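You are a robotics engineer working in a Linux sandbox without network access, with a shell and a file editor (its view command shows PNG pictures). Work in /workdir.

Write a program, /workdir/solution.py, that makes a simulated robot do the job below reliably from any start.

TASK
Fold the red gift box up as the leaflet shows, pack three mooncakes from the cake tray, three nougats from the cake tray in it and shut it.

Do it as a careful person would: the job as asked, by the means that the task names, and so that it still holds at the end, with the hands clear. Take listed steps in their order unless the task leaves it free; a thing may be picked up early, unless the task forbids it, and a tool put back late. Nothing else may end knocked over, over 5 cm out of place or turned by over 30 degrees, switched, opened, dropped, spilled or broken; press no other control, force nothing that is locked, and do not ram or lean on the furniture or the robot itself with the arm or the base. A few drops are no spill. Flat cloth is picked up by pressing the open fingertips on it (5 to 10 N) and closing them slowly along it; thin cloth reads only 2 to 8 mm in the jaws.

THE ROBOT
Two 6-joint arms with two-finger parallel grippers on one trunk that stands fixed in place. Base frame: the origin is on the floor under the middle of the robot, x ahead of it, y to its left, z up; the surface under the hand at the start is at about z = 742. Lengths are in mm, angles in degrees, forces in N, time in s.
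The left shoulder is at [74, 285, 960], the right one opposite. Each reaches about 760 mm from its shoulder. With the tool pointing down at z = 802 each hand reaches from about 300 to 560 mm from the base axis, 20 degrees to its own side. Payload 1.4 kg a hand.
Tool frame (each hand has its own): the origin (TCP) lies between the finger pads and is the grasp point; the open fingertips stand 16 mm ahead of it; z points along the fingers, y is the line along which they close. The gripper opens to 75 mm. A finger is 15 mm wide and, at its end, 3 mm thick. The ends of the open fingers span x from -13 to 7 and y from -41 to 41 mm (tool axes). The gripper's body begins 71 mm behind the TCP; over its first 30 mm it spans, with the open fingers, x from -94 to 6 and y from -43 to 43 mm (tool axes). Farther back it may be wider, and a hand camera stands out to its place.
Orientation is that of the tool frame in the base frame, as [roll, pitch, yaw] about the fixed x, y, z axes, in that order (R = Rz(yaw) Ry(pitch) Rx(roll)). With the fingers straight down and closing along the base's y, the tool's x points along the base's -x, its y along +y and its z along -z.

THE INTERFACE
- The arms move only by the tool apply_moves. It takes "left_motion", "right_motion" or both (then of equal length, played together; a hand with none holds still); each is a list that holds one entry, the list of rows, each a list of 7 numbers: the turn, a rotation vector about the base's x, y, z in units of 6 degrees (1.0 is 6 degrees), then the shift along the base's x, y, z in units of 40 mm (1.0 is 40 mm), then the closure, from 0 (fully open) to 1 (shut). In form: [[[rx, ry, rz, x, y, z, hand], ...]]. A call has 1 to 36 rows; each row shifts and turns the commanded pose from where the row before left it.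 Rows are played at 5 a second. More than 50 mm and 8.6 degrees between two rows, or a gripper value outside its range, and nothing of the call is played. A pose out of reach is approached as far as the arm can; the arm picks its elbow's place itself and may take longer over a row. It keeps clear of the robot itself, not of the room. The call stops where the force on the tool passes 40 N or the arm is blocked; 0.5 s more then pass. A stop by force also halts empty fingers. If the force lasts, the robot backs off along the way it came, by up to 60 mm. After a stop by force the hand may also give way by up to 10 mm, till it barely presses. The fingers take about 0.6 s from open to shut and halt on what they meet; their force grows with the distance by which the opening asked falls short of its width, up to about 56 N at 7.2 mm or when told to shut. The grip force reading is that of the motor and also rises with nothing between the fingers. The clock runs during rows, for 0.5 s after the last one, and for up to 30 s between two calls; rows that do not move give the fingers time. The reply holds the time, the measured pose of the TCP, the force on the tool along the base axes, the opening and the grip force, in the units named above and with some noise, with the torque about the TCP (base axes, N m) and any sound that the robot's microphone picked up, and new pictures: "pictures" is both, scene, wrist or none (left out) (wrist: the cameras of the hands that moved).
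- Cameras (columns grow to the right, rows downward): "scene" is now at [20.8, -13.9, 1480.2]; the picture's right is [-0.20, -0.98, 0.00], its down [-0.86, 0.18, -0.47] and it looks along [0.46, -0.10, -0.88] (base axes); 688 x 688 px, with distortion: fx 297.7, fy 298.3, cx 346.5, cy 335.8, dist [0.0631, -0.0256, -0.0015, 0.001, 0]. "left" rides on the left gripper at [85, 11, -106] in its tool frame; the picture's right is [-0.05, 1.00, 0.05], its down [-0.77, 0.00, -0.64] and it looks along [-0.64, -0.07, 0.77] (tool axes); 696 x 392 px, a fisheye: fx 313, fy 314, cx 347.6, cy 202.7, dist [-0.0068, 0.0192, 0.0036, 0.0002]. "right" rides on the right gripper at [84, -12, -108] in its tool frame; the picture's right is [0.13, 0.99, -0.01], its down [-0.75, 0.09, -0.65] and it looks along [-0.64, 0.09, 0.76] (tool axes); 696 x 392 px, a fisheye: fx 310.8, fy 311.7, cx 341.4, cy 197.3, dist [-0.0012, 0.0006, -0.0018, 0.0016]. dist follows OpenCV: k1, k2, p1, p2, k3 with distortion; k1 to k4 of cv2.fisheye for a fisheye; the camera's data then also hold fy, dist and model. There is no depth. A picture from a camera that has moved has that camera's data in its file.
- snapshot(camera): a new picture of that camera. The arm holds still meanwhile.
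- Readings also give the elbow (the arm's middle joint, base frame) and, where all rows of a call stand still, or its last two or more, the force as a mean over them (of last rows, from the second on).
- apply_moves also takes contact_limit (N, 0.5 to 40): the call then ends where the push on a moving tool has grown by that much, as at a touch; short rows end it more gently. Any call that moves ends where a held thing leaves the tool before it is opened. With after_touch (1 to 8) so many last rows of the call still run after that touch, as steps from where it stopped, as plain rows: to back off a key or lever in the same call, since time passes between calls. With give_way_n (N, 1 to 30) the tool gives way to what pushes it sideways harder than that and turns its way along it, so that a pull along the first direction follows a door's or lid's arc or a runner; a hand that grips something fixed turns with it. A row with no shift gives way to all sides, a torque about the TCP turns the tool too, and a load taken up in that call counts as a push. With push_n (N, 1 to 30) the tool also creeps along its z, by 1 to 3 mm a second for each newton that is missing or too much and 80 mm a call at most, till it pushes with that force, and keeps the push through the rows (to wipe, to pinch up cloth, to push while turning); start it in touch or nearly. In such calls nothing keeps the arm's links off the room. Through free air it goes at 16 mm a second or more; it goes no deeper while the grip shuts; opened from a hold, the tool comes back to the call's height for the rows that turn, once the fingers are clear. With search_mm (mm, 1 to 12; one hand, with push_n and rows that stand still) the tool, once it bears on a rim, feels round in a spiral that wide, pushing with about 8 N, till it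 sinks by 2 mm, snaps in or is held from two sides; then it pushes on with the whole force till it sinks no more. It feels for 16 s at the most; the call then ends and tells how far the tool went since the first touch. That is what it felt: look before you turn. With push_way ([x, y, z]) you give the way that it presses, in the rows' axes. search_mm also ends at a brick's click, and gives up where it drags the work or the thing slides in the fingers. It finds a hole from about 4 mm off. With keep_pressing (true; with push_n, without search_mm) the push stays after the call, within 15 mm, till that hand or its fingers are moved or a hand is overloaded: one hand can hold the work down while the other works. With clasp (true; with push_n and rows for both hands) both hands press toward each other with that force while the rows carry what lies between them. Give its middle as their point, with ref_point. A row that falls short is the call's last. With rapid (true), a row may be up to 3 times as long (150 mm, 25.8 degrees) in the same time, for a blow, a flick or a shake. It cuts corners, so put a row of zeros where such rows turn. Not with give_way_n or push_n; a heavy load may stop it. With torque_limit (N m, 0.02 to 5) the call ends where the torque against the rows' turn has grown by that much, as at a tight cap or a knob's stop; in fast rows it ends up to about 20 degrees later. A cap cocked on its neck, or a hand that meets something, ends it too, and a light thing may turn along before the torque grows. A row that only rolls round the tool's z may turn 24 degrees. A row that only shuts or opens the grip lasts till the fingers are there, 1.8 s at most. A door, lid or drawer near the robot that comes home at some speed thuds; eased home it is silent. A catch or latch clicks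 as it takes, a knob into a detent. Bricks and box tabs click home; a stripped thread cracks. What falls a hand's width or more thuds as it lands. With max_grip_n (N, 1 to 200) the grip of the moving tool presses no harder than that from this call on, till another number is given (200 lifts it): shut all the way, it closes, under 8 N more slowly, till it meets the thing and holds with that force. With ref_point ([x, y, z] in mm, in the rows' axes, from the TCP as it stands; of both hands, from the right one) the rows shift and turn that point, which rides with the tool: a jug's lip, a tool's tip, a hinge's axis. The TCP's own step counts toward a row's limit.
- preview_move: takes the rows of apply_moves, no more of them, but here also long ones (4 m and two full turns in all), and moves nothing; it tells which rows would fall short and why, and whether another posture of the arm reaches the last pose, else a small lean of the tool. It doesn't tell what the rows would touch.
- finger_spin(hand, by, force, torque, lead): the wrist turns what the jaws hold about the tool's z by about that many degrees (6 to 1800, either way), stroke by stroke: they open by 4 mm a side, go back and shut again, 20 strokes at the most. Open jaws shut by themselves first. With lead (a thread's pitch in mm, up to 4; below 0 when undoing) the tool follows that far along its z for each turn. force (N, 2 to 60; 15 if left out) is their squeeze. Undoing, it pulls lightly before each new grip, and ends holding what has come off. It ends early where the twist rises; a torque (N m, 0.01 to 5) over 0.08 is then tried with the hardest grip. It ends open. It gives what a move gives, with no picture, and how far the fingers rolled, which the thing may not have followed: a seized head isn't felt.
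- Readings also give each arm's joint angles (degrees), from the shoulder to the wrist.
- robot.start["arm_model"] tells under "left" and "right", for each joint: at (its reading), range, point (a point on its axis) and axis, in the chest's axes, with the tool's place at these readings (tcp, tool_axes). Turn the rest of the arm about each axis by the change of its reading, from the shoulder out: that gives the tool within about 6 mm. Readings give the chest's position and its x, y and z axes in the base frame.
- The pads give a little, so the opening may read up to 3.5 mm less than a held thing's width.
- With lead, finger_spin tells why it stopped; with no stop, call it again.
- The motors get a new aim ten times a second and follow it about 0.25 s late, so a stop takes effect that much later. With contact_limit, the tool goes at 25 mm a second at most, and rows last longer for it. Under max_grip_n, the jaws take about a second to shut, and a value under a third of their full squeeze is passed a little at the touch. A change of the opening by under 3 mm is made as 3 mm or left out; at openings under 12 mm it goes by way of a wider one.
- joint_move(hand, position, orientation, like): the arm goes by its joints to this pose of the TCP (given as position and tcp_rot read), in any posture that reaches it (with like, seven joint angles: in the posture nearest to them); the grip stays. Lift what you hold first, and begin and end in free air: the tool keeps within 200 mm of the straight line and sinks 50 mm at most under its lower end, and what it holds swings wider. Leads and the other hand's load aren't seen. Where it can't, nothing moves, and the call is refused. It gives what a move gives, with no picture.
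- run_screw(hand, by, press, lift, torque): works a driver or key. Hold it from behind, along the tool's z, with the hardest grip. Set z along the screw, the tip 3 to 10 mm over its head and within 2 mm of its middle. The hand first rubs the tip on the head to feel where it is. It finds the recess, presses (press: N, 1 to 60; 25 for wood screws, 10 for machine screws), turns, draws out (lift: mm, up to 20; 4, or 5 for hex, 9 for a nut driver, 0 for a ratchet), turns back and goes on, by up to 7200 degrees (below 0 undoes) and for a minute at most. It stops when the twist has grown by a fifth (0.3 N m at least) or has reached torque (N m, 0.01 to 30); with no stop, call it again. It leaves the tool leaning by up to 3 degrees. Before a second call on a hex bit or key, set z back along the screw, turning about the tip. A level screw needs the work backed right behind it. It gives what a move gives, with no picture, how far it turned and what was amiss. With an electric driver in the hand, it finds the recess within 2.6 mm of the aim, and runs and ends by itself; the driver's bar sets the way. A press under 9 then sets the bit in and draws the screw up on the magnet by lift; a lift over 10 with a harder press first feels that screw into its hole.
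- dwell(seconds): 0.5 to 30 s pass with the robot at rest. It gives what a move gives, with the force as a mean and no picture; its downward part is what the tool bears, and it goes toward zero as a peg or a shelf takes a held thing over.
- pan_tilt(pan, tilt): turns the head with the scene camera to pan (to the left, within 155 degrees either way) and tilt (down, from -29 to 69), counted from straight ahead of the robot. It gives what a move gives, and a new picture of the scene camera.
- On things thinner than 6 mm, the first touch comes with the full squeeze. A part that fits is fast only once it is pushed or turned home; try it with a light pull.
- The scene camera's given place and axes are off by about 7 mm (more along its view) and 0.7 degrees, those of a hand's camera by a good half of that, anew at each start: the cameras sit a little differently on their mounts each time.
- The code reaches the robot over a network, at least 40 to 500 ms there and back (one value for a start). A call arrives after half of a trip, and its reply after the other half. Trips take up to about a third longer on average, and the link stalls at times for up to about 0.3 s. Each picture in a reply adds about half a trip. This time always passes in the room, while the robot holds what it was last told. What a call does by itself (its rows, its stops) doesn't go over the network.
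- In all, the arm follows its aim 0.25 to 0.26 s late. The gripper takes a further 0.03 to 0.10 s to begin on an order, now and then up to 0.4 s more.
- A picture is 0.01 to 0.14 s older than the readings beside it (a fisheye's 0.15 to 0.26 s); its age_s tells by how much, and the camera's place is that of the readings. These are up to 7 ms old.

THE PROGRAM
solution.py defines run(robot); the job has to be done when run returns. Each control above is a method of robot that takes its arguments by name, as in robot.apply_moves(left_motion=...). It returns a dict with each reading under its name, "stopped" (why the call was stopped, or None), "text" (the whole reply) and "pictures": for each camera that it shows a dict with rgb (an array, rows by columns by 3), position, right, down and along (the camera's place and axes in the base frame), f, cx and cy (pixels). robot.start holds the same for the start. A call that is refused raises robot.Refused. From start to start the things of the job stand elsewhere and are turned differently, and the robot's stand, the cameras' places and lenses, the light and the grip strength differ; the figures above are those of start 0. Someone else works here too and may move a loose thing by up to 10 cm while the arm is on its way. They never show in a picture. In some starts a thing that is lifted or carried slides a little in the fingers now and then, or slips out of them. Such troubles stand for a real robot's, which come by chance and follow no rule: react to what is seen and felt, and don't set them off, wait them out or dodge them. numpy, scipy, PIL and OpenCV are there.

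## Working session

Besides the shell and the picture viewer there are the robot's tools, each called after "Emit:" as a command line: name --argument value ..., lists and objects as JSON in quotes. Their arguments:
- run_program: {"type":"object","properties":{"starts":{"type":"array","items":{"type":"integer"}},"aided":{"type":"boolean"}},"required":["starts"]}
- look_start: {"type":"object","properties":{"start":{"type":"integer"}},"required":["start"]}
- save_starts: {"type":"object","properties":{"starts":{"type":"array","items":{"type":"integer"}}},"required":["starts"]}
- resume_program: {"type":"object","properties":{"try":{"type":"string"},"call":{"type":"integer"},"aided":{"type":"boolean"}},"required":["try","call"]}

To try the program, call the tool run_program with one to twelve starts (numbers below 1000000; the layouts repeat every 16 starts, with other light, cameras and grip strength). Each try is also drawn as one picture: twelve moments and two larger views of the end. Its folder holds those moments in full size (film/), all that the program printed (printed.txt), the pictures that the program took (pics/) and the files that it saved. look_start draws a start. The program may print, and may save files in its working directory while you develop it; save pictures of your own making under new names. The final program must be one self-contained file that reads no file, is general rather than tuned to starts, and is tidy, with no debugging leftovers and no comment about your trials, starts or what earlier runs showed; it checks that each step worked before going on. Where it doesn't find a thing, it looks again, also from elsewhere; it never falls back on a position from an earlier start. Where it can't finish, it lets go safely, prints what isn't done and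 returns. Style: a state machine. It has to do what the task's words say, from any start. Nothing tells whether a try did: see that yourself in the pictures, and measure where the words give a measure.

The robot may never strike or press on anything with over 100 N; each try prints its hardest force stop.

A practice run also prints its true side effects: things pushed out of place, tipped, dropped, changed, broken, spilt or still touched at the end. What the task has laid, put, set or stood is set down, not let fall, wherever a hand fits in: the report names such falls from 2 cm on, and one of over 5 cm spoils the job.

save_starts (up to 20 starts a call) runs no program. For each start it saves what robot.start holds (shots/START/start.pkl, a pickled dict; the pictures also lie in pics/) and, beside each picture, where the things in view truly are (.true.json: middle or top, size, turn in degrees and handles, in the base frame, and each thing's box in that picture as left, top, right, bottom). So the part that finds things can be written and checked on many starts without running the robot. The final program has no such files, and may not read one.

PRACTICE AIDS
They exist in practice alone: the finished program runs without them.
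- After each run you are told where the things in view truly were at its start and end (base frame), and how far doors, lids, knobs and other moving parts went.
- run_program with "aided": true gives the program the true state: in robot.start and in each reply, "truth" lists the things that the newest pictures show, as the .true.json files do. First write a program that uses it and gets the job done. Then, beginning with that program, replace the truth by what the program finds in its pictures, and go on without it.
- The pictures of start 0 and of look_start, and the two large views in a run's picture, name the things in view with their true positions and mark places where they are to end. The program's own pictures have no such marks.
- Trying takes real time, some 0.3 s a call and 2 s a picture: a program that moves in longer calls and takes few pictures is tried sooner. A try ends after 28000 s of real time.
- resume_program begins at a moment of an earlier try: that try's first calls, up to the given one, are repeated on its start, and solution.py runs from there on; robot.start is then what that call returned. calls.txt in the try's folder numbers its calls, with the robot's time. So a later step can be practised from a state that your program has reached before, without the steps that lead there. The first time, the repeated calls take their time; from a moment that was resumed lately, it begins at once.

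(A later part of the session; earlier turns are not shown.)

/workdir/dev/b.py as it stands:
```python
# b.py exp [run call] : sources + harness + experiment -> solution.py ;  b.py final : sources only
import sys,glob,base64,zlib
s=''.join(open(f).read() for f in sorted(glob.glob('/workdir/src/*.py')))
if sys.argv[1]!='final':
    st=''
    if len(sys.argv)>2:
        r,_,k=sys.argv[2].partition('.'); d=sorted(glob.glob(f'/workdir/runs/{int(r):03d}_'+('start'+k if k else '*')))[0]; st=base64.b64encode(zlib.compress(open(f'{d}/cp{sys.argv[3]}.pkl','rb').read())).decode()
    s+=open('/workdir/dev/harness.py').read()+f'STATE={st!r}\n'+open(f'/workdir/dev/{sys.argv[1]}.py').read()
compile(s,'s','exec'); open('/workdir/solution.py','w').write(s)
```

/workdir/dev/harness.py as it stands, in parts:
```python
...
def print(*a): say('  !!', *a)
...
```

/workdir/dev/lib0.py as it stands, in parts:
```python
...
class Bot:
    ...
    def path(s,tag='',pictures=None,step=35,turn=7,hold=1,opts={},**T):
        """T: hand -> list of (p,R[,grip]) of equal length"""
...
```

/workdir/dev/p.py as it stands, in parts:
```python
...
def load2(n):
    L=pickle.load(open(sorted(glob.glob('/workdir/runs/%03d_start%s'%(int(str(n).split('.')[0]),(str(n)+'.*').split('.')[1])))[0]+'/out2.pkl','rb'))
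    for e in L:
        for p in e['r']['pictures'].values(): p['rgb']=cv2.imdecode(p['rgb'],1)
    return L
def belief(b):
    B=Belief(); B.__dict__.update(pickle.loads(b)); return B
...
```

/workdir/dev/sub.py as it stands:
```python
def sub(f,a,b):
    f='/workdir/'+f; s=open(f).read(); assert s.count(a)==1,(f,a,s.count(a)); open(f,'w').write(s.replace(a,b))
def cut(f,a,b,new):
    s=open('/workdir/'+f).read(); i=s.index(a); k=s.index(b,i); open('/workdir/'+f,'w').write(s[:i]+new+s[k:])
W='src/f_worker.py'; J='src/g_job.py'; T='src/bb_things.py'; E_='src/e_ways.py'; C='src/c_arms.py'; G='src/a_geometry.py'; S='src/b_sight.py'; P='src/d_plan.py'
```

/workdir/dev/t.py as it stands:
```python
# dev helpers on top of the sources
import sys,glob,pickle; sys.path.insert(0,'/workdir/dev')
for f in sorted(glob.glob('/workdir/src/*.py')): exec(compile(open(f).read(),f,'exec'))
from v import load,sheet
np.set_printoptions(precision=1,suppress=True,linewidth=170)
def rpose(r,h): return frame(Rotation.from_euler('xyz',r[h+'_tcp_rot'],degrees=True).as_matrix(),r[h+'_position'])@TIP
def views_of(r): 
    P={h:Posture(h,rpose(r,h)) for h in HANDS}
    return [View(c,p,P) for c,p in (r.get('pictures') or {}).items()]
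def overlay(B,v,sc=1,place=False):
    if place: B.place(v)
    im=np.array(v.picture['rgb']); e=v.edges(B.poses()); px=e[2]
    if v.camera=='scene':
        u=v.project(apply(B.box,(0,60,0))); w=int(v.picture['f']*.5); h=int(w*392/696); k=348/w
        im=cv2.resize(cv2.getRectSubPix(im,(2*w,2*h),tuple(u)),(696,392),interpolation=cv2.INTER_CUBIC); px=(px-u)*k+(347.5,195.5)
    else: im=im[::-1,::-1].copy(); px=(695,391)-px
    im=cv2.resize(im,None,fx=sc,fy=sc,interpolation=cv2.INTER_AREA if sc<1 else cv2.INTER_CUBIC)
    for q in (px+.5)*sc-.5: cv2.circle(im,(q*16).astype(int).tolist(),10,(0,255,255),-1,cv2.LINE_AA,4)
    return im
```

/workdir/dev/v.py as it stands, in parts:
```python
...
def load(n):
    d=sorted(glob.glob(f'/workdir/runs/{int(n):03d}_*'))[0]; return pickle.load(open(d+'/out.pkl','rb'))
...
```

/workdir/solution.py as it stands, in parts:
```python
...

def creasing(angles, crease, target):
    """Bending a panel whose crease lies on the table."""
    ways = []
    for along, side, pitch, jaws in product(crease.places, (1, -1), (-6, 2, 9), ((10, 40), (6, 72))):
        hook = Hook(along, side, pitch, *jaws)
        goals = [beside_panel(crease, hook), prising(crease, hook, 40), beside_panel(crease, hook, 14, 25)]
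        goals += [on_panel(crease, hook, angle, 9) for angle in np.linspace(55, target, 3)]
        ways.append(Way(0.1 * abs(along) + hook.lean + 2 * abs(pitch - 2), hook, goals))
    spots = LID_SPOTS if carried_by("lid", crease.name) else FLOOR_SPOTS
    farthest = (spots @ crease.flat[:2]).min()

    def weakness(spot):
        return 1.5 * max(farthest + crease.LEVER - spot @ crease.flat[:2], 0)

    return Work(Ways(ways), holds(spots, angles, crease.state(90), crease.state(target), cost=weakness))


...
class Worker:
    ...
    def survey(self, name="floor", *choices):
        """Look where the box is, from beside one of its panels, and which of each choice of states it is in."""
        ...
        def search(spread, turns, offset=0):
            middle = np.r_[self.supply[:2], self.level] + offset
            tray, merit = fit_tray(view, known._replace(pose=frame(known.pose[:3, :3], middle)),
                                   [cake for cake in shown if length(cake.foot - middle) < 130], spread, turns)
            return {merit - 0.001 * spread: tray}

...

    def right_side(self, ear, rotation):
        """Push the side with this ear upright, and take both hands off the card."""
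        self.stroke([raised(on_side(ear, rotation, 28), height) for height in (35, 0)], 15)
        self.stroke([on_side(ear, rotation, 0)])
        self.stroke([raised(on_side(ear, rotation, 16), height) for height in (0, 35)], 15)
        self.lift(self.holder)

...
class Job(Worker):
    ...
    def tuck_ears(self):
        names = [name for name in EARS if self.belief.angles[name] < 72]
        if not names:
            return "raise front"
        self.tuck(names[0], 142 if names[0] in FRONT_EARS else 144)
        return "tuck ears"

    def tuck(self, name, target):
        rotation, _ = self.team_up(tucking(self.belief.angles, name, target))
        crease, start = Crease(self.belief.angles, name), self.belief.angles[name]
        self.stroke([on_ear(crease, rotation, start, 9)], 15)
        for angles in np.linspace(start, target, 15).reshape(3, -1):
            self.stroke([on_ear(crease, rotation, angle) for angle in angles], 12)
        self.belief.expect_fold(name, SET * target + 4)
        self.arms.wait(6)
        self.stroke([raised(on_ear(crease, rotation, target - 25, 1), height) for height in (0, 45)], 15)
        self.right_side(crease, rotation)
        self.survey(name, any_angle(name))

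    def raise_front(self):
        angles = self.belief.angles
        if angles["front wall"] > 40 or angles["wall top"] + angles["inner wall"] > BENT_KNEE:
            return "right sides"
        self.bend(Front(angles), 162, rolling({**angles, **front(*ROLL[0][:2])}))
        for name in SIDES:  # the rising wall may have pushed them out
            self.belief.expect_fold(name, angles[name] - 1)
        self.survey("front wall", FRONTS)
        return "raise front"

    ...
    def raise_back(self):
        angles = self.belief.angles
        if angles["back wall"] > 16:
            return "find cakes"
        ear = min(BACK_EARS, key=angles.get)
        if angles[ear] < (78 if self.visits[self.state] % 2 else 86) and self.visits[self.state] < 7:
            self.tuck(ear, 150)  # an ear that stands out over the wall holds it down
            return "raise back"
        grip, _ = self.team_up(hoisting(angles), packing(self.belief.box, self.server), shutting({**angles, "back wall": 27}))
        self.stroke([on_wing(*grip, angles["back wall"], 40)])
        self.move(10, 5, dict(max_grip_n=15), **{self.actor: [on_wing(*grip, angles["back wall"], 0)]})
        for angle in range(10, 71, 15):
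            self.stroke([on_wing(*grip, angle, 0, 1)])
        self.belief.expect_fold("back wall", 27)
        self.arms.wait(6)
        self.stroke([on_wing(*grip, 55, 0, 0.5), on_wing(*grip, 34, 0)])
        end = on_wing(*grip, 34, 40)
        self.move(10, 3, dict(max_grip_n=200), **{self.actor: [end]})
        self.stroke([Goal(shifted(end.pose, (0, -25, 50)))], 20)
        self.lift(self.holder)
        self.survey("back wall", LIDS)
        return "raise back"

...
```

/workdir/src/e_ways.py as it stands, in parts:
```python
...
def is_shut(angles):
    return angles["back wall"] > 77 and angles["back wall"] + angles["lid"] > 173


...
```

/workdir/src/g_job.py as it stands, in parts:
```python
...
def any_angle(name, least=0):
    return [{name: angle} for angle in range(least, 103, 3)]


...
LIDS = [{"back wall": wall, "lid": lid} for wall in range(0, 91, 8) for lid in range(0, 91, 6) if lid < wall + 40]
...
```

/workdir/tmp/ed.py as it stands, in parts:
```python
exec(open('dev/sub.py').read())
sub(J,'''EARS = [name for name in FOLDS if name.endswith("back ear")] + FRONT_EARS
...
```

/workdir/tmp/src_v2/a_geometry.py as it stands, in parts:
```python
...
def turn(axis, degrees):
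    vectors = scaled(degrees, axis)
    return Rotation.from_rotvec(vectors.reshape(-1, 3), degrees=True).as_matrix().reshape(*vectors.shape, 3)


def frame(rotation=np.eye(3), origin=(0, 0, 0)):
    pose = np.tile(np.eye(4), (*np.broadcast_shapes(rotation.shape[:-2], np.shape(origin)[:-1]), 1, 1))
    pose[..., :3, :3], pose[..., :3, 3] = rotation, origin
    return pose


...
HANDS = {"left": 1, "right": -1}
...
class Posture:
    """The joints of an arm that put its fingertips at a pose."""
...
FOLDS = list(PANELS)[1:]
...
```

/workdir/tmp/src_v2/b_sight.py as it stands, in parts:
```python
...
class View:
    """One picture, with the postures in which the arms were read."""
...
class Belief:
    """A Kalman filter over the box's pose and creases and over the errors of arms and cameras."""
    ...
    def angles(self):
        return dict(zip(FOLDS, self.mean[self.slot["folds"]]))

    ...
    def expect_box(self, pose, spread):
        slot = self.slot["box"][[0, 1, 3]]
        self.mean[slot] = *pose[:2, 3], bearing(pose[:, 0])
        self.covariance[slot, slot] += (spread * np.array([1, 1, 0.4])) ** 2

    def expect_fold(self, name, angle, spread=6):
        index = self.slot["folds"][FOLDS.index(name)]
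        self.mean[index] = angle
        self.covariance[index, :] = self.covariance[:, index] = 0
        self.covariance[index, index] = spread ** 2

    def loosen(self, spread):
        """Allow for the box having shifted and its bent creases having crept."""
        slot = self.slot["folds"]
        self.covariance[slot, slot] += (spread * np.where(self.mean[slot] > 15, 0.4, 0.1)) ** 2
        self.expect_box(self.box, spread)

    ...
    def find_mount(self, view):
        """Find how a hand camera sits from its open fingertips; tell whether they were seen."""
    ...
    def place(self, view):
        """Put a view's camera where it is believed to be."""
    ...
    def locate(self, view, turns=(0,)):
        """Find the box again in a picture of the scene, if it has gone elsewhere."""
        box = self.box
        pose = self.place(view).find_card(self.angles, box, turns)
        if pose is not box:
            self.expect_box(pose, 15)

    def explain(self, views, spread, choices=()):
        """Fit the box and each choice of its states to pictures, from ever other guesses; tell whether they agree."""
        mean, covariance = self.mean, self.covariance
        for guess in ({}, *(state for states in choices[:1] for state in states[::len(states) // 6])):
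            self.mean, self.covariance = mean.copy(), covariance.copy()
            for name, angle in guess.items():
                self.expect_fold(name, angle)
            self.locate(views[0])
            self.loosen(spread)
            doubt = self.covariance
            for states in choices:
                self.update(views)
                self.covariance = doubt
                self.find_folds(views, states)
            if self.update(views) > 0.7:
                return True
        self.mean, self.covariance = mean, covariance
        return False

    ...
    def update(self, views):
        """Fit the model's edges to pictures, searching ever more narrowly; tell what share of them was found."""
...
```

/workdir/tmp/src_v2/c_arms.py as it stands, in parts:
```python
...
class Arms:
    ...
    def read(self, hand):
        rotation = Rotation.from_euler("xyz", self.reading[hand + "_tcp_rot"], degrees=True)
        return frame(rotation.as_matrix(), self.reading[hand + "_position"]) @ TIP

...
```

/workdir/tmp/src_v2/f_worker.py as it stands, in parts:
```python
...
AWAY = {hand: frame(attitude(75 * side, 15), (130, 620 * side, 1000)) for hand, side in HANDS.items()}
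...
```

Emit:
resume_program --try "111_start210" --call 519 --aided true

```text
start 210: the program ran to its end; ended at 1478 s after 83 calls; force stops 0; side effects: gift tray was pushed out of place; picture: runs/119_start210/film.png
truly, at the start (base frame, mm): red gift box middle [455.0, 239.0, 738.0], turned 15.0 degrees; mooncake middle [534.0, -30.0, 751.0], turned 173.0 degrees; red gift box inside top [455.0, 241.0, 740.0], turned 15.0 degrees; mooncake middle [472.0, -66.0, 751.0], turned 29.0 degrees; mooncake middle [390.0, -114.0, 751.0], turned 65.0 degrees; nougat middle [563.0, -131.0, 752.0], turned -143.0 degrees; nougat middle [435.0, -199.0, 752.0], turned -169.0 degrees; nougat middle [496.0, -143.0, 752.0], turned -146.0 degrees; cake tray middle [484.0, -113.0, 743.0], turned -62.0 degrees; red gift box left side middle [332.0, 206.0, 738.0], turned to 0.0 degrees (shut 90.0, open 0.0); red gift box left front ear middle [361.0, 98.0, 738.0], turned to -0.0 degrees (shut 90.0, open 0.0); red gift box left back ear middle [303.0, 315.0, 738.0], turned to 0.0 degrees (shut 90.0, open 0.0); red gift box front wall middle [485.0, 130.0, 738.0], turned to -0.0 degrees (shut 90.0, open 0.0); red gift box wall top middle [492.0, 101.0, 738.0], turned to -0.0 degrees (shut 90.0, open 0.0); red gift box inner wall middle [500.0, 73.0, 738.0], turned to -0.0 degrees (shut 90.0, open 0.0); red gift box back wall middle [426.0, 349.0, 738.0], turned to -0.0 degrees (shut 90.0, open 0.0)
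truly, at the end (base frame, mm): red gift box middle [415.0, -6.0, 738.0], turned -13.0 degrees; mooncake middle [532.0, -272.0, 751.0], turned 173.0 degrees; red gift box inside top [415.0, -4.0, 740.0], turned -13.0 degrees; mooncake middle [469.0, -307.0, 751.0], turned 29.0 degrees; mooncake middle [387.0, -354.0, 751.0], turned 64.0 degrees; nougat middle [560.0, -372.0, 752.0], turned -143.0 degrees; nougat middle [431.0, -440.0, 752.0], turned -169.0 degrees; nougat middle [493.0, -385.0, 752.0], turned -146.0 degrees; red gift box left lid wing middle [368.0, 219.0, 806.0], turned to 94.5 degrees (shut 90.0, open 0.0); red gift box wall top middle [397.0, -87.0, 792.0], turned to 78.0 degrees (shut 90.0, open 0.0); red gift box lid flap middle [478.0, 271.0, 835.0], turned to 83.1 degrees (shut 90.0, open 0.0); red gift box inner wall middle [397.0, -84.0, 766.0], turned to 101.0 degrees (shut 90.0, open 0.0); red gift box front wall middle [396.0, -91.0, 765.0], turned to 89.6 degrees (shut 90.0, open 0.0); red gift box left side middle [317.0, 16.0, 765.0], turned to 91.4 degrees (shut 90.0, open 0.0); red gift box lid middle [462.0, 202.0, 785.0], turned to -0.7 degrees (shut 90.0, open 0.0); red gift box left back ear middle [363.0, 90.0, 764.0], turned to 91.6 degrees (shut 90.0, open 0.0)
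truly, parts that move: red gift box left side turns from 90 (shut) to 0 (open) degrees: 0 at the start, 0 to 138.9 on the way, 91.4 at the end; red gift box left front ear turns from 90 (shut) to 0 (open) degrees: -0 at the start, -8.8 to 145 on the way, 89.6 at the end; red gift box left back ear turns from 90 (shut) to 0 (open) degrees: 0 at the start, -8.7 to 154.6 on the way, 91.6 at the end; red gift box front wall turns from 90 (shut) to 0 (open) degrees: -0 at the start, -0 to 92.7 on the way, 89.6 at the end; red gift box wall top turns from 90 (shut) to 0 (open) degrees: -0 at the start, -0 to 79.9 on the way, 78 at the end; red gift box inner wall turns from 90 (shut) to 0 (open) degrees: -0 at the start, -1.1 to 120.7 on the way, 101 at the end; red gift box back wall turns from 90 (shut) to 0 (open) degrees: -0 at the start, -0.1 to 54.3 on the way, 20.9 at the end; red gift box left lid wing turns from 90 (shut) to 0 (open) degrees: 0 at the start, 0 to 159 on the way, 94.5 at the end
```

```bash
cd /workdir; cp tmp/final_v2.py solution.py; cut -c1-150 runs/119_start210/log.txt | grep -v "^#.*w0$" | head -90
```

```text
   slide (460,-30,3)
#520 l[-229.6 596.0 260.4] F(-0 -3 -2) w74 r[0.4 40.8 71.9] F(-3 -3 2) w0 lbe=79 rbe=85 bw=10 rs=89
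   gl 0.99
   ways r(0,40)14
#526 r[65.6 -41.5 -2.3] F(-8 1 13) w0 rgb=(464,-31,738,5,0) bw=13 rbe=84 lbe=78
#527 r[72.0 -45.7 -2.3] F(-2 6 15) w0 rgb=(470,-34,738,5,0)
#528 r[70.3 -44.0 16.4] F(4 3 -2) w0 rgb=(470,-35,738,5,0)
#529 l[-82.3 164.0 158.1] F(-4 3 -1) w74 r[-98.3 -155.6 157.6] F(-0 -0 -2) w75 lid=3
   sv 0.98 (462,-35,5)e(-8,-0,2,0) fw=90 wt=90(78) iw=90(101) bw=10(13) lid=5(3) lf=82 ls=86(88) lfe=88 lbe=77 llw=93 rs=92(89) rfe=89 rbe=84 rlw=94
   gl 0.98
   ways l26 r(-38,-31)0
#543 l[-59.7 74.5 30.1] F(-1 3 1) w0 r[-38.7 -31.1 -2.4] F(-3 -1 17) w0 lbe=107
#544 l[-65.5 58.0 29.6] F(-2 2 2) w0 r[-38.0 -32.0 -2.1] F(2 2 18) w0 lbe=128
#545 l[-77.2 44.9 27.1] F(2 2 -1) w0 r[-37.9 -32.0 -2.2] F(3 1 17) w0 lbe=154
#546 lbe=155
#547 l[-62.0 62.1 71.1] F(0 0 -3) w0 r[-38.3 -32.2 -2.2] F(-2 -2 17) w0 lbe=92
#549 l[-115.4 54.3 36.4] F(-10 6 10) w0 r[-38.5 -32.5 -2.4] F(-1 0 17) w0 ls=92
#551 r[-39.1 -32.6 15.2] F(1 1 -1) w0 ls=91
#552 l[-145.6 248.8 157.1] F(0 0 -1) w75 r[-177.7 -68.1 157.9] F(2 1 1) w75
   sv 0.45 (461,-34,6)e(-9,1,3,1) wt=90(78) iw=90(101) lbe=93
  !! raise back: the box does not look as expected
== raise back @555 t=1369 cpu=28
#556 l[-145.7 249.5 155.9] F(-0 1 -1) w75 r[-177.8 -67.8 157.9] F(-2 -2 -1) w75
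#557 l[-145.0 248.8 169.5] F(-0 1 -2) w75 r[-178.5 -67.8 171.9] F(-1 0 -3) w75
#558 l[-131.7 247.0 184.3] F(-3 -0 -0) w75 r[-166.0 -68.9 186.5] F(-2 -1 -0) w75
#559 l[-74.0 167.5 158.4] F(-2 1 -0) w75 r[-106.2 -150.5 158.2] F(-3 -1 -1) w75
   sv 0.97 (463,-34,5)e(-7,1,3,0) wt=90(78) iw=90(101) lbe=89(92)
== recover @562 t=1383 cpu=30
   slide (400,0,-15)
   gl 0.99
   ways l(-60,190)14 r(50,-55)14
#566 l[-59.4 190.3 20.1] F(2 -0 -1) w0 r[49.6 -56.0 20.1] F(0 1 3) w0 rgb=(470,-35,743,5,3) bw=12
#567 l[-59.6 190.4 5.7] F(-0 -0 1) w0 r[49.5 -55.5 6.1] F(0 -0 1) w0 rgb=(470,-35,741,5,2) lid=2 bw=4
#568 l[-58.7 190.4 1.7] F(-3 1 0) w0 r[48.0 -55.7 1.8] F(2 1 1) w0 rgb=(470,-35,738,5,0) lid=1 bw=0
#569 l[-58.6 190.8 0.4] F(-1 0 2) w0 r[48.0 -55.8 0.7] F(6 3 4) w0 lid=0
#572 l[-48.3 239.8 -1.5] F(2 -7 13) w0 r[-34.7 -24.0 -0.3] F(8 1 10) w0 rgb=(419,-6,738,-10,0)
#573 l[-48.0 243.5 -1.8] F(0 -7 13) w0 r[-42.4 -21.1 -0.6] F(8 2 11) w0 rgb=(414,-3,738,-12,0)
#574 l[-47.9 241.1 16.5] F(5 -2 -3) w0 r[-43.0 -22.0 18.8] F(0 1 -2) w0 lid=1 bw=2
#575 l[-127.4 131.0 156.9] F(3 -2 0) w75 r[-44.6 -177.0 157.8] F(3 2 0) w75
   sv 0.81 (404,-3,-10)e(-10,0,3,2) wt=90(78) iw=90(101)
#579 l[91.7 193.5 71.8] F(0 -1 1) w40 r[-38.6 -62.3 71.1] F(1 0 2) w0 rlw=94
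   gl 0.89
   ways l(1,9)9 r(-38,-62)14
#588 l[92.9 194.4 41.7] F(-3 1 -0) w2 rlw=99 lid=0 bw=3
#589 l[93.6 195.6 43.6] F(4 -4 -2) w2 r[-40.7 -63.8 -0.8] F(-0 -0 17) w0 lid=-1 bw=4
#590 l[93.5 184.6 68.5] F(8 -3 -6) w2 r[-40.8 -63.9 -0.1] F(-0 0 20) w0 rgb=(414,-3,741,-12,2) rlw=98 lid=-11 bw=18
#591 l[92.5 167.7 93.2] F(-8 6 -5) w2 r[-41.6 -63.4 0.8] F(-1 -2 22) w0 rgb=(414,-3,744,-12,4) bw=26
#592 l[93.7 144.7 109.2] F(-7 9 -4) w3 r[-40.8 -64.1 1.1] F(0 1 20) w0 rgb=(414,-4,744,-12,4) rlw=99 lid=-8 bw=37
#593 l[94.9 102.5 113.9] F(-5 7 -5) w3 r[-41.0 -64.2 -0.1] F(0 0 17) w0 rgb=(415,-6,739,-13,1) rbe=86 lid=4 bw=53
#594 rgb=(415,-6,739,-13,0) rlw=100 rbe=87 bw=54
#595 l[95.2 163.0 80.0] F(5 -3 0) w3 r[-41.1 -64.4 -0.4] F(0 -1 15) w0 rgb=(415,-6,738,-13,0) rlw=102 lid=3 rbe=85 bw=23
#596 l[92.2 166.2 80.5] F(-2 2 -1) w40 rlw=94 lid=-1 bw=21
#599 l[-118.4 250.5 178.0] F(1 0 1) w74 r[-59.0 -63.1 178.2] F(-1 -1 -1) w75
   sv 0.98 (406,-7,-12)e(-9,-1,3,1) wt=91(78) iw=90(101) bw=18(21)
== raise back @602 t=1476 cpu=43
END find cakes
== end @602 t=1476 cpu=43
```

```bash
cd /workdir; cat > tmp/c6.py <<'E'
import sys; sys.argv=['x']; exec(open('dev/p.py').read())
L={e['n']:e for e in load2('119.210')}
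es=[L[k] for k in (553,554,555)]
B=belief(es[-1]['B']); u=Belief.update
def up(s,v):
    r=u(s,v); print('%.2f'%r,np.round(s.mean[:4]),{k:round(a) for k,a in s.angles.items() if k in('left back ear','back wall','lid','left side')}); return r
Belief.update=up
print(B.explain([B.place(views_of(e['r'])[0]) for e in es],5,[any_angle('left back ear')]))
E
python tmp/c6.py; python dev/p.py 119.210 553-555 -o
```

```text
0.39 [458.  40. 741.   2.] {'back wall': 11, 'lid': 5, 'left side': 88, 'left back ear': 93}
0.45 [459.  28. 741.   3.] {'back wall': 11, 'lid': 5, 'left side': 88, 'left back ear': 31}
0.40 [459.  40. 741.   2.] {'back wall': 11, 'lid': 5, 'left side': 88, 'left back ear': 3}
0.45 [459.  27. 741.   3.] {'back wall': 11, 'lid': 5, 'left side': 88, 'left back ear': 29}
0.41 [459.  38. 741.   3.] {'back wall': 11, 'lid': 5, 'left side': 88, 'left back ear': 16}
0.46 [459.  26. 741.   3.] {'back wall': 11, 'lid': 5, 'left side': 88, 'left back ear': 29}
0.41 [458.  38. 741.   3.] {'back wall': 11, 'lid': 5, 'left side': 88, 'left back ear': 30}
0.46 [459.  26. 741.   3.] {'back wall': 11, 'lid': 5, 'left side': 88, 'left back ear': 29}
0.39 [458.  41. 741.   2.] {'back wall': 11, 'lid': 5, 'left side': 88, 'left back ear': 44}
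0.44 [458.  30. 741.   3.] {'back wall': 11, 'lid': 5, 'left side': 88, 'left back ear': 31}
0.39 [458.  40. 741.   2.] {'back wall': 11, 'lid': 5, 'left side': 88, 'left back ear': 60}
0.45 [459.  28. 741.   3.] {'back wall': 11, 'lid': 5, 'left side': 88, 'left back ear': 31}
0.39 [458.  40. 741.   2.] {'back wall': 11, 'lid': 5, 'left side': 88, 'left back ear': 75}
0.45 [459.  28. 741.   3.] {'back wall': 11, 'lid': 5, 'left side': 88, 'left back ear': 31}
0.39 [458.  40. 741.   2.] {'back wall': 11, 'lid': 5, 'left side': 88, 'left back ear': 90}
0.45 [459.  28. 741.   3.] {'back wall': 11, 'lid': 5, 'left side': 88, 'left back ear': 31}
False
```

View /workdir/tmp/a.png

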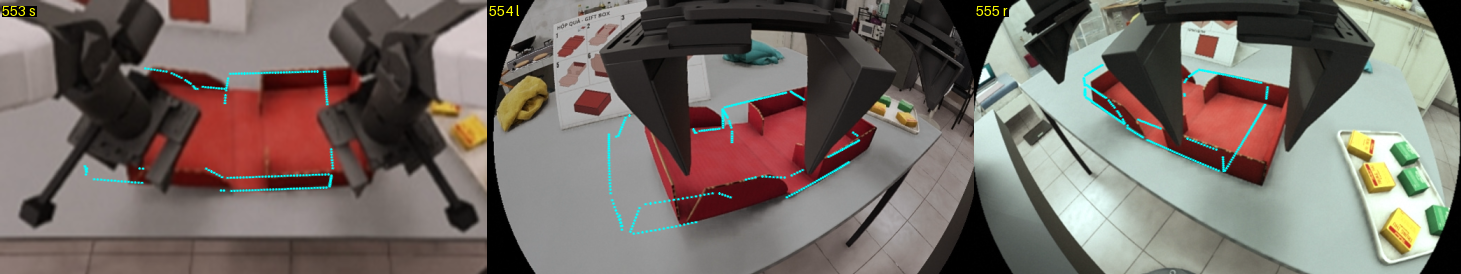

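```bash
cd /workdir; python - <<'E'
exec(open('dev/sub.py').read())
sub(S,'''        for guess in ({}, *(state for states in choices[:1] for state in states[::len(states) // 6])):
''','''        guesses = [{}] + [state for states in choices[:1] for state in states[::len(states) // 6]]
        for guess, moved in product(guesses, (True, False)):
''')
sub(S,'''            self.locate(views[0])
            self.loosen(spread)''','''            if moved:
                self.locate(views[0])
            self.loosen(spread)''')
E
python tmp/c6.py; cat dev/t.py | head -60; sed -n 1,75p src/b_sight.py
```

```text
0.39 [458.  40. 741.   2.] {'back wall': 11, 'lid': 5, 'left side': 88, 'left back ear': 93}
0.45 [459.  28. 741.   3.] {'back wall': 11, 'lid': 5, 'left side': 88, 'left back ear': 31}
0.99 [462. -34. 741.   5.] {'back wall': 11, 'lid': 5, 'left side': 89, 'left back ear': 91}
0.99 [462. -34. 741.   5.] {'back wall': 11, 'lid': 5, 'left side': 89, 'left back ear': 89}
True
# dev helpers on top of the sources
import sys,glob,pickle; sys.path.insert(0,'/workdir/dev')
for f in sorted(glob.glob('/workdir/src/*.py')): exec(compile(open(f).read(),f,'exec'))
from v import load,sheet
np.set_printoptions(precision=1,suppress=True,linewidth=170)
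def rpose(r,h): return frame(Rotation.from_euler('xyz',r[h+'_tcp_rot'],degrees=True).as_matrix(),r[h+'_position'])@TIP
def views_of(r): 
    P={h:Posture(h,rpose(r,h)) for h in HANDS}
    return [View(c,p,P) for c,p in (r.get('pictures') or {}).items()]
def overlay(B,v,sc=1,place=False):
    if place: B.place(v)
    im=np.array(v.picture['rgb']); e=v.edges(B.poses()); px=e[2]
    if v.camera=='scene':
        u=v.project(apply(B.box,(0,60,0))); w=int(v.picture['f']*.5); h=int(w*392/696); k=348/w
        im=cv2.resize(cv2.getRectSubPix(im,(2*w,2*h),tuple(u)),(696,392),interpolation=cv2.INTER_CUBIC); px=(px-u)*k+(347.5,195.5)
    else: im=im[::-1,::-1].copy(); px=(695,391)-px
    im=cv2.resize(im,None,fx=sc,fy=sc,interpolation=cv2.INTER_AREA if sc<1 else cv2.INTER_CUBIC)
    for q in (px+.5)*sc-.5: cv2.circle(im,(q*16).astype(int).tolist(),10,(0,255,255),-1,cv2.LINE_AA,4)
    return im
# ---------------------------------------------------------------- seeing

TABLE_HEIGHT = 742.0
LEAST_WHITE = 165  # a picture whose lightest grey is darker than this is brightened
Marks = namedtuple("Marks", "panel points outward face backed cut")


def table_grid(height, step):
    x, y = np.meshgrid(np.arange(100, 950, step), np.arange(-700, 900, step), indexing="ij")
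    return np.stack([x, y, np.full(x.shape, height)], -1)


def disc(radius):
    return cv2.getStructuringElement(cv2.MORPH_ELLIPSE, (2 * radius + 1,) * 2)


def sample(image, pixels):
    """The values of an image at these pixels; zero outside it."""
    count = pixels.size // 2
    rows = np.resize(np.clip(pixels, -9, 9999).astype(np.float32), (count // 256 + 1, 256, 2))
    values = cv2.remap(np.float32(image), rows, None, cv2.INTER_LINEAR)
    return values.reshape(-1, *image.shape[2:])[:count].reshape(pixels.shape[:-1] + image.shape[2:])


class View:
    """One picture, with the postures in which the arms were read."""

    def __init__(self, camera, picture, postures):
        self.camera, self.picture, self.postures = camera, picture, postures
        axes = Rotation.from_matrix(np.column_stack([picture[key] for key in ("right", "down", "along")]))
        self.pose = self.given = frame(axes.as_matrix(), picture["position"])
        rgb = cv2.GaussianBlur(np.asarray(picture["rgb"], np.float32), (0, 0), 0.7)
        rgb *= max(LEAST_WHITE / (np.percentile(rgb.min(2), 95) + 1), 1)
        table = sample(rgb, self.project(table_grid(TABLE_HEIGHT, 10)[20:60, 25:130]))
        white = np.median(np.r_[table[table.min(2) > np.maximum(0.52 * table.max(2), 90)], [(128, 128, 128)] * 20], 0)
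        self.rgb = rgb * np.float32(white.mean() / white)
        red, green, blue = np.moveaxis(self.rgb, -1, 0)
        self.redness = (red - green) / (red + green + 30)
        self.colours = {  # mooncakes are wrapped in yellow and nougats in green
            "mooncake": (np.minimum(red, green) - blue - np.maximum(0.7 * red - green, 0)) / (np.maximum(red, green) + 20),
            "nougat": (1.5 * green - red - 0.5 * blue) / (green + 20) * (green > 1.12 * red),
        }
        dark = ((self.rgb.max(2) < 100) & (red - green < 22)).astype(np.uint8)
        hidden = cv2.dilate(cv2.erode(dark, disc(2 if camera == "scene" else 4)), disc(4 if camera == "scene" else 8))
        if camera == "scene":
            for posture in postures.values():
                for point in np.concatenate([np.linspace(*posture.points[i:i + 2], 12) for i in (1, 2)]):
                    radius = 55 * picture["f"] / ((point - self.pose[:3, 3]) @ self.pose[:3, 2])
                    centre = np.clip(self.project(point + 25 * Z), -999, 1999)
                    cv2.circle(hidden, centre.astype(int).tolist(), int(abs(radius)), 1, -1)
            deck = [(x, y, DECK_TOP) for x in (0, DECK_FRONT + 25) for y in (-450, 0, 450)]
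            cv2.fillConvexPoly(hidden, cv2.convexHull(self.project(np.array(deck)).astype(np.int32)), 1)
        self.clear = 1 - hidden.astype(np.float32)
        cakes = cv2.erode(np.uint8(np.maximum(*self.colours.values()) > 0.3), disc(1))
        self.bare = self.clear * (1 - cv2.dilate(cakes, disc(3 if camera == "scene" else 12)))
        self.card = np.clip((self.redness - 0.16) * 15, -1, 1) * self.bare

    def project(self, points):
        x, y, z = np.moveaxis((points - self.pose[:3, 3]) @ self.pose[:3, :3], -1, 0)
        lens = self.picture
        k = lens["dist"]
        if lens["model"] == "fisheye":
            radius = np.hypot(x, y) + 1e-9
            angle = np.minimum(np.arctan2(radius, z), 1.6)
            scale = angle * np.polyval([*k[::-1], 1], angle ** 2) / radius
            u, v = x * scale, y * scale
        else:
            x, y = x / z, y / z
            square = np.minimum(x * x + y * y, 3)
            scale = np.polyval([k[4], k[1], k[0], 1], square)
            u = x * scale + 2 * k[2] * x * y + k[3] * (square + 2 * x * x)
            v = y * scale + 2 * k[3] * x * y + k[2] * (square + 2 * y * y)
        return np.stack([lens["cx"] + lens["f"] * u, lens["cy"] + lens["fy"] * v], -1)

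    def hide(self, points):
```

```bash
cd /workdir; cat > tmp/c7.py <<'E'
import sys,os,json; sys.argv=['x']; exec(open('dev/p.py').read())
from PIL import Image
st=pickle.load(open('shots/227/start.pkl','rb'))
cam=lambda p: frame(Rotation.from_matrix(np.column_stack([p[k] for k in('right','down','along')])).as_matrix(),p['position'])
T={h:np.linalg.inv(rpose(st,h))@cam(st['pictures'][h]) for h in HANDS}
d='runs/114_start227/pics/'
def pic(n): return dict(json.load(open(d+n+'.json')),rgb=np.asarray(Image.open(d+n+'.png').convert('RGB')))
def views(*ns):
    P={h:Posture(h,AWAY[h]) for h in HANDS}
    for n in ns:
        c=n.split('_')[1]
        if c in HANDS: P[c]=Posture(c,cam(pic(n))@np.linalg.inv(T[c]))
    return [View(n.split('_')[1],pic(n),P) for n in ns]
N=sorted([os.path.basename(f)[:-4] for f in glob.glob(d+'*.png')],key=lambda n:int(n.split('_')[0]))
N=[n for n in N if not n.startswith('000')]; print(N[:18])
B=Belief(); v,=views(N[0]); B.locate(v,np.array((0,90,180,270))); print(B.update([v]))
for a,b in zip(N[1:17:2],N[2:18:2]):
    v,s=views(a,b)
    if v.camera in B.mount or B.find_mount(v): B.locate(s); B.update([v,s])
for n in FOLDS: B.expect_fold(n,89,2)
for n in ('back wall','lid'): B.expect_fold(n,88)
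B.expect_box(frame(turn(Z,13),(453,128,741)),10)
ok=B.explain([B.place(v) for v in views('973_scene','974_left','975_right')],5,[LIDS]); A=B.angles
print(ok,is_shut(A),round(A['back wall']),round(A['lid']),B.mean[:4])
E
python tmp/c7.py
```

```text
['003_scene', '004_scene', '007_left', '008_scene', '010_left', '012_scene', '015_left', '016_scene', '018_left', '020_scene', '023_right', '024_scene', '026_right', '028_scene', '031_right', '032_scene', '034_right', '036_scene']
0.9967637540453075Traceback (most recent call last):
  File "/workdir/tmp/c7.py", line 19, in <module>
    if v.camera in B.mount or B.find_mount(v): B.locate(s); B.update([v,s])
                              ~~~~~~~~~~~~^^^
  File "/workdir/src/b_sight.py", line 227, in find_mount
    hand = view.postures[view.camera].pose
           ~~~~~~~~~~~~~^^^^^^^^^^^^^
KeyError: 'scene'
```

```bash
cd /workdir; sed -i "s/not n.startswith('000')/not n.startswith(('000','003'))/" tmp/c7.py; python tmp/c7.py | tail -1
```

```text
True False 68 109 [461.3 137.2 745.3  13.4]
```

```bash
cd /workdir; python - <<'E'
exec(open('dev/sub.py').read())
s=open(J).read()
a=s.index('    def tuck(self, name, target):'); b=s.index('    def raise_front(self):')
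body=s[a:b]; open(J,'w').write(s[:a]+s[b:])
body=body.replace('        self.survey(name, any_angle(name))\n','').replace('target):\n        rotation','target):\n        """Turn an ear in to an angle, keep it there for its crease to set, and right its side."""\n        rotation',1)
sub(W,'    def right_side(self, ear, rotation):',body+'    def right_side(self, ear, rotation):')
sub(J,'''FRONT_EARS else 144)
''','''FRONT_EARS else 144)
        self.survey(names[0], any_angle(names[0]))
''')
sub(J,'''holds it down
''','''holds it down
            self.survey(ear, any_angle(ear))
''')
E
export OMP_NUM_THREADS=1; python dev/b.py full && (timeout 500 python dev/fake.py 17 | tail -1 & timeout 500 python dev/fake.py 24 | tail -1; wait)
python dev/b.py final; cp solution.py tmp/final_v3.py; rm -rf tmp/src_v3; cp -r src tmp/src_v3
python - <<'E'
import ast,re,collections
s=open('solution.py').read(); t=ast.parse(s)
print(len(s.splitlines()),'lines; longest',max(map(len,s.splitlines())))
w=collections.Counter(re.findall(r'\w+',s))
names=[n.name for n in ast.walk(t) if isinstance(n,(ast.FunctionDef,ast.ClassDef))]+[n.id for n in ast.walk(t) if isinstance(n,ast.Name) and isinstance(n.ctx,ast.Store)]+[a.asname or a.name for n in ast.walk(t) if isinstance(n,(ast.Import,ast.ImportFrom)) for a in n.names]
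print('unused',{n for n in names if w[n]<2})
print([l for l in s.splitlines() if re.search(r'truth|open\(|pickle|print\(',l)])
E
diff tmp/final_v2.py solution.py | grep -c '^[<>]'
```

```text
17 cpu 99 |fb|ft|ct|rs slide (360,30,19)|rs slide (420,0,19)|te|te|te|te|rf slide (380,-60,19)|rf slide (380,-60,-15)|cl slide (420,60,15)|cl|cl slide (400,30,-15)|rb|fc......|sl|cb|cb|rt|rt|cl END done|e
24 cpu 151 |fb|ft|ct slide (380,60,5)|rs|rs|te|te|te|te|rf|rf slide (440,-30,15)|cl|cl|cl slide (380,30,0)|rb|fc......|sl|cb|cb|rt|rt|cl END done|e
2215 lines; longest 130
unused {'run'}
['            print(f"{self.state}: {trouble}")', '            print(f"finish: {trouble}")', '            print("Not done:", ", ".join(list(STATES)[list(STATES).index(self.interrupted):-1]))']
46
```

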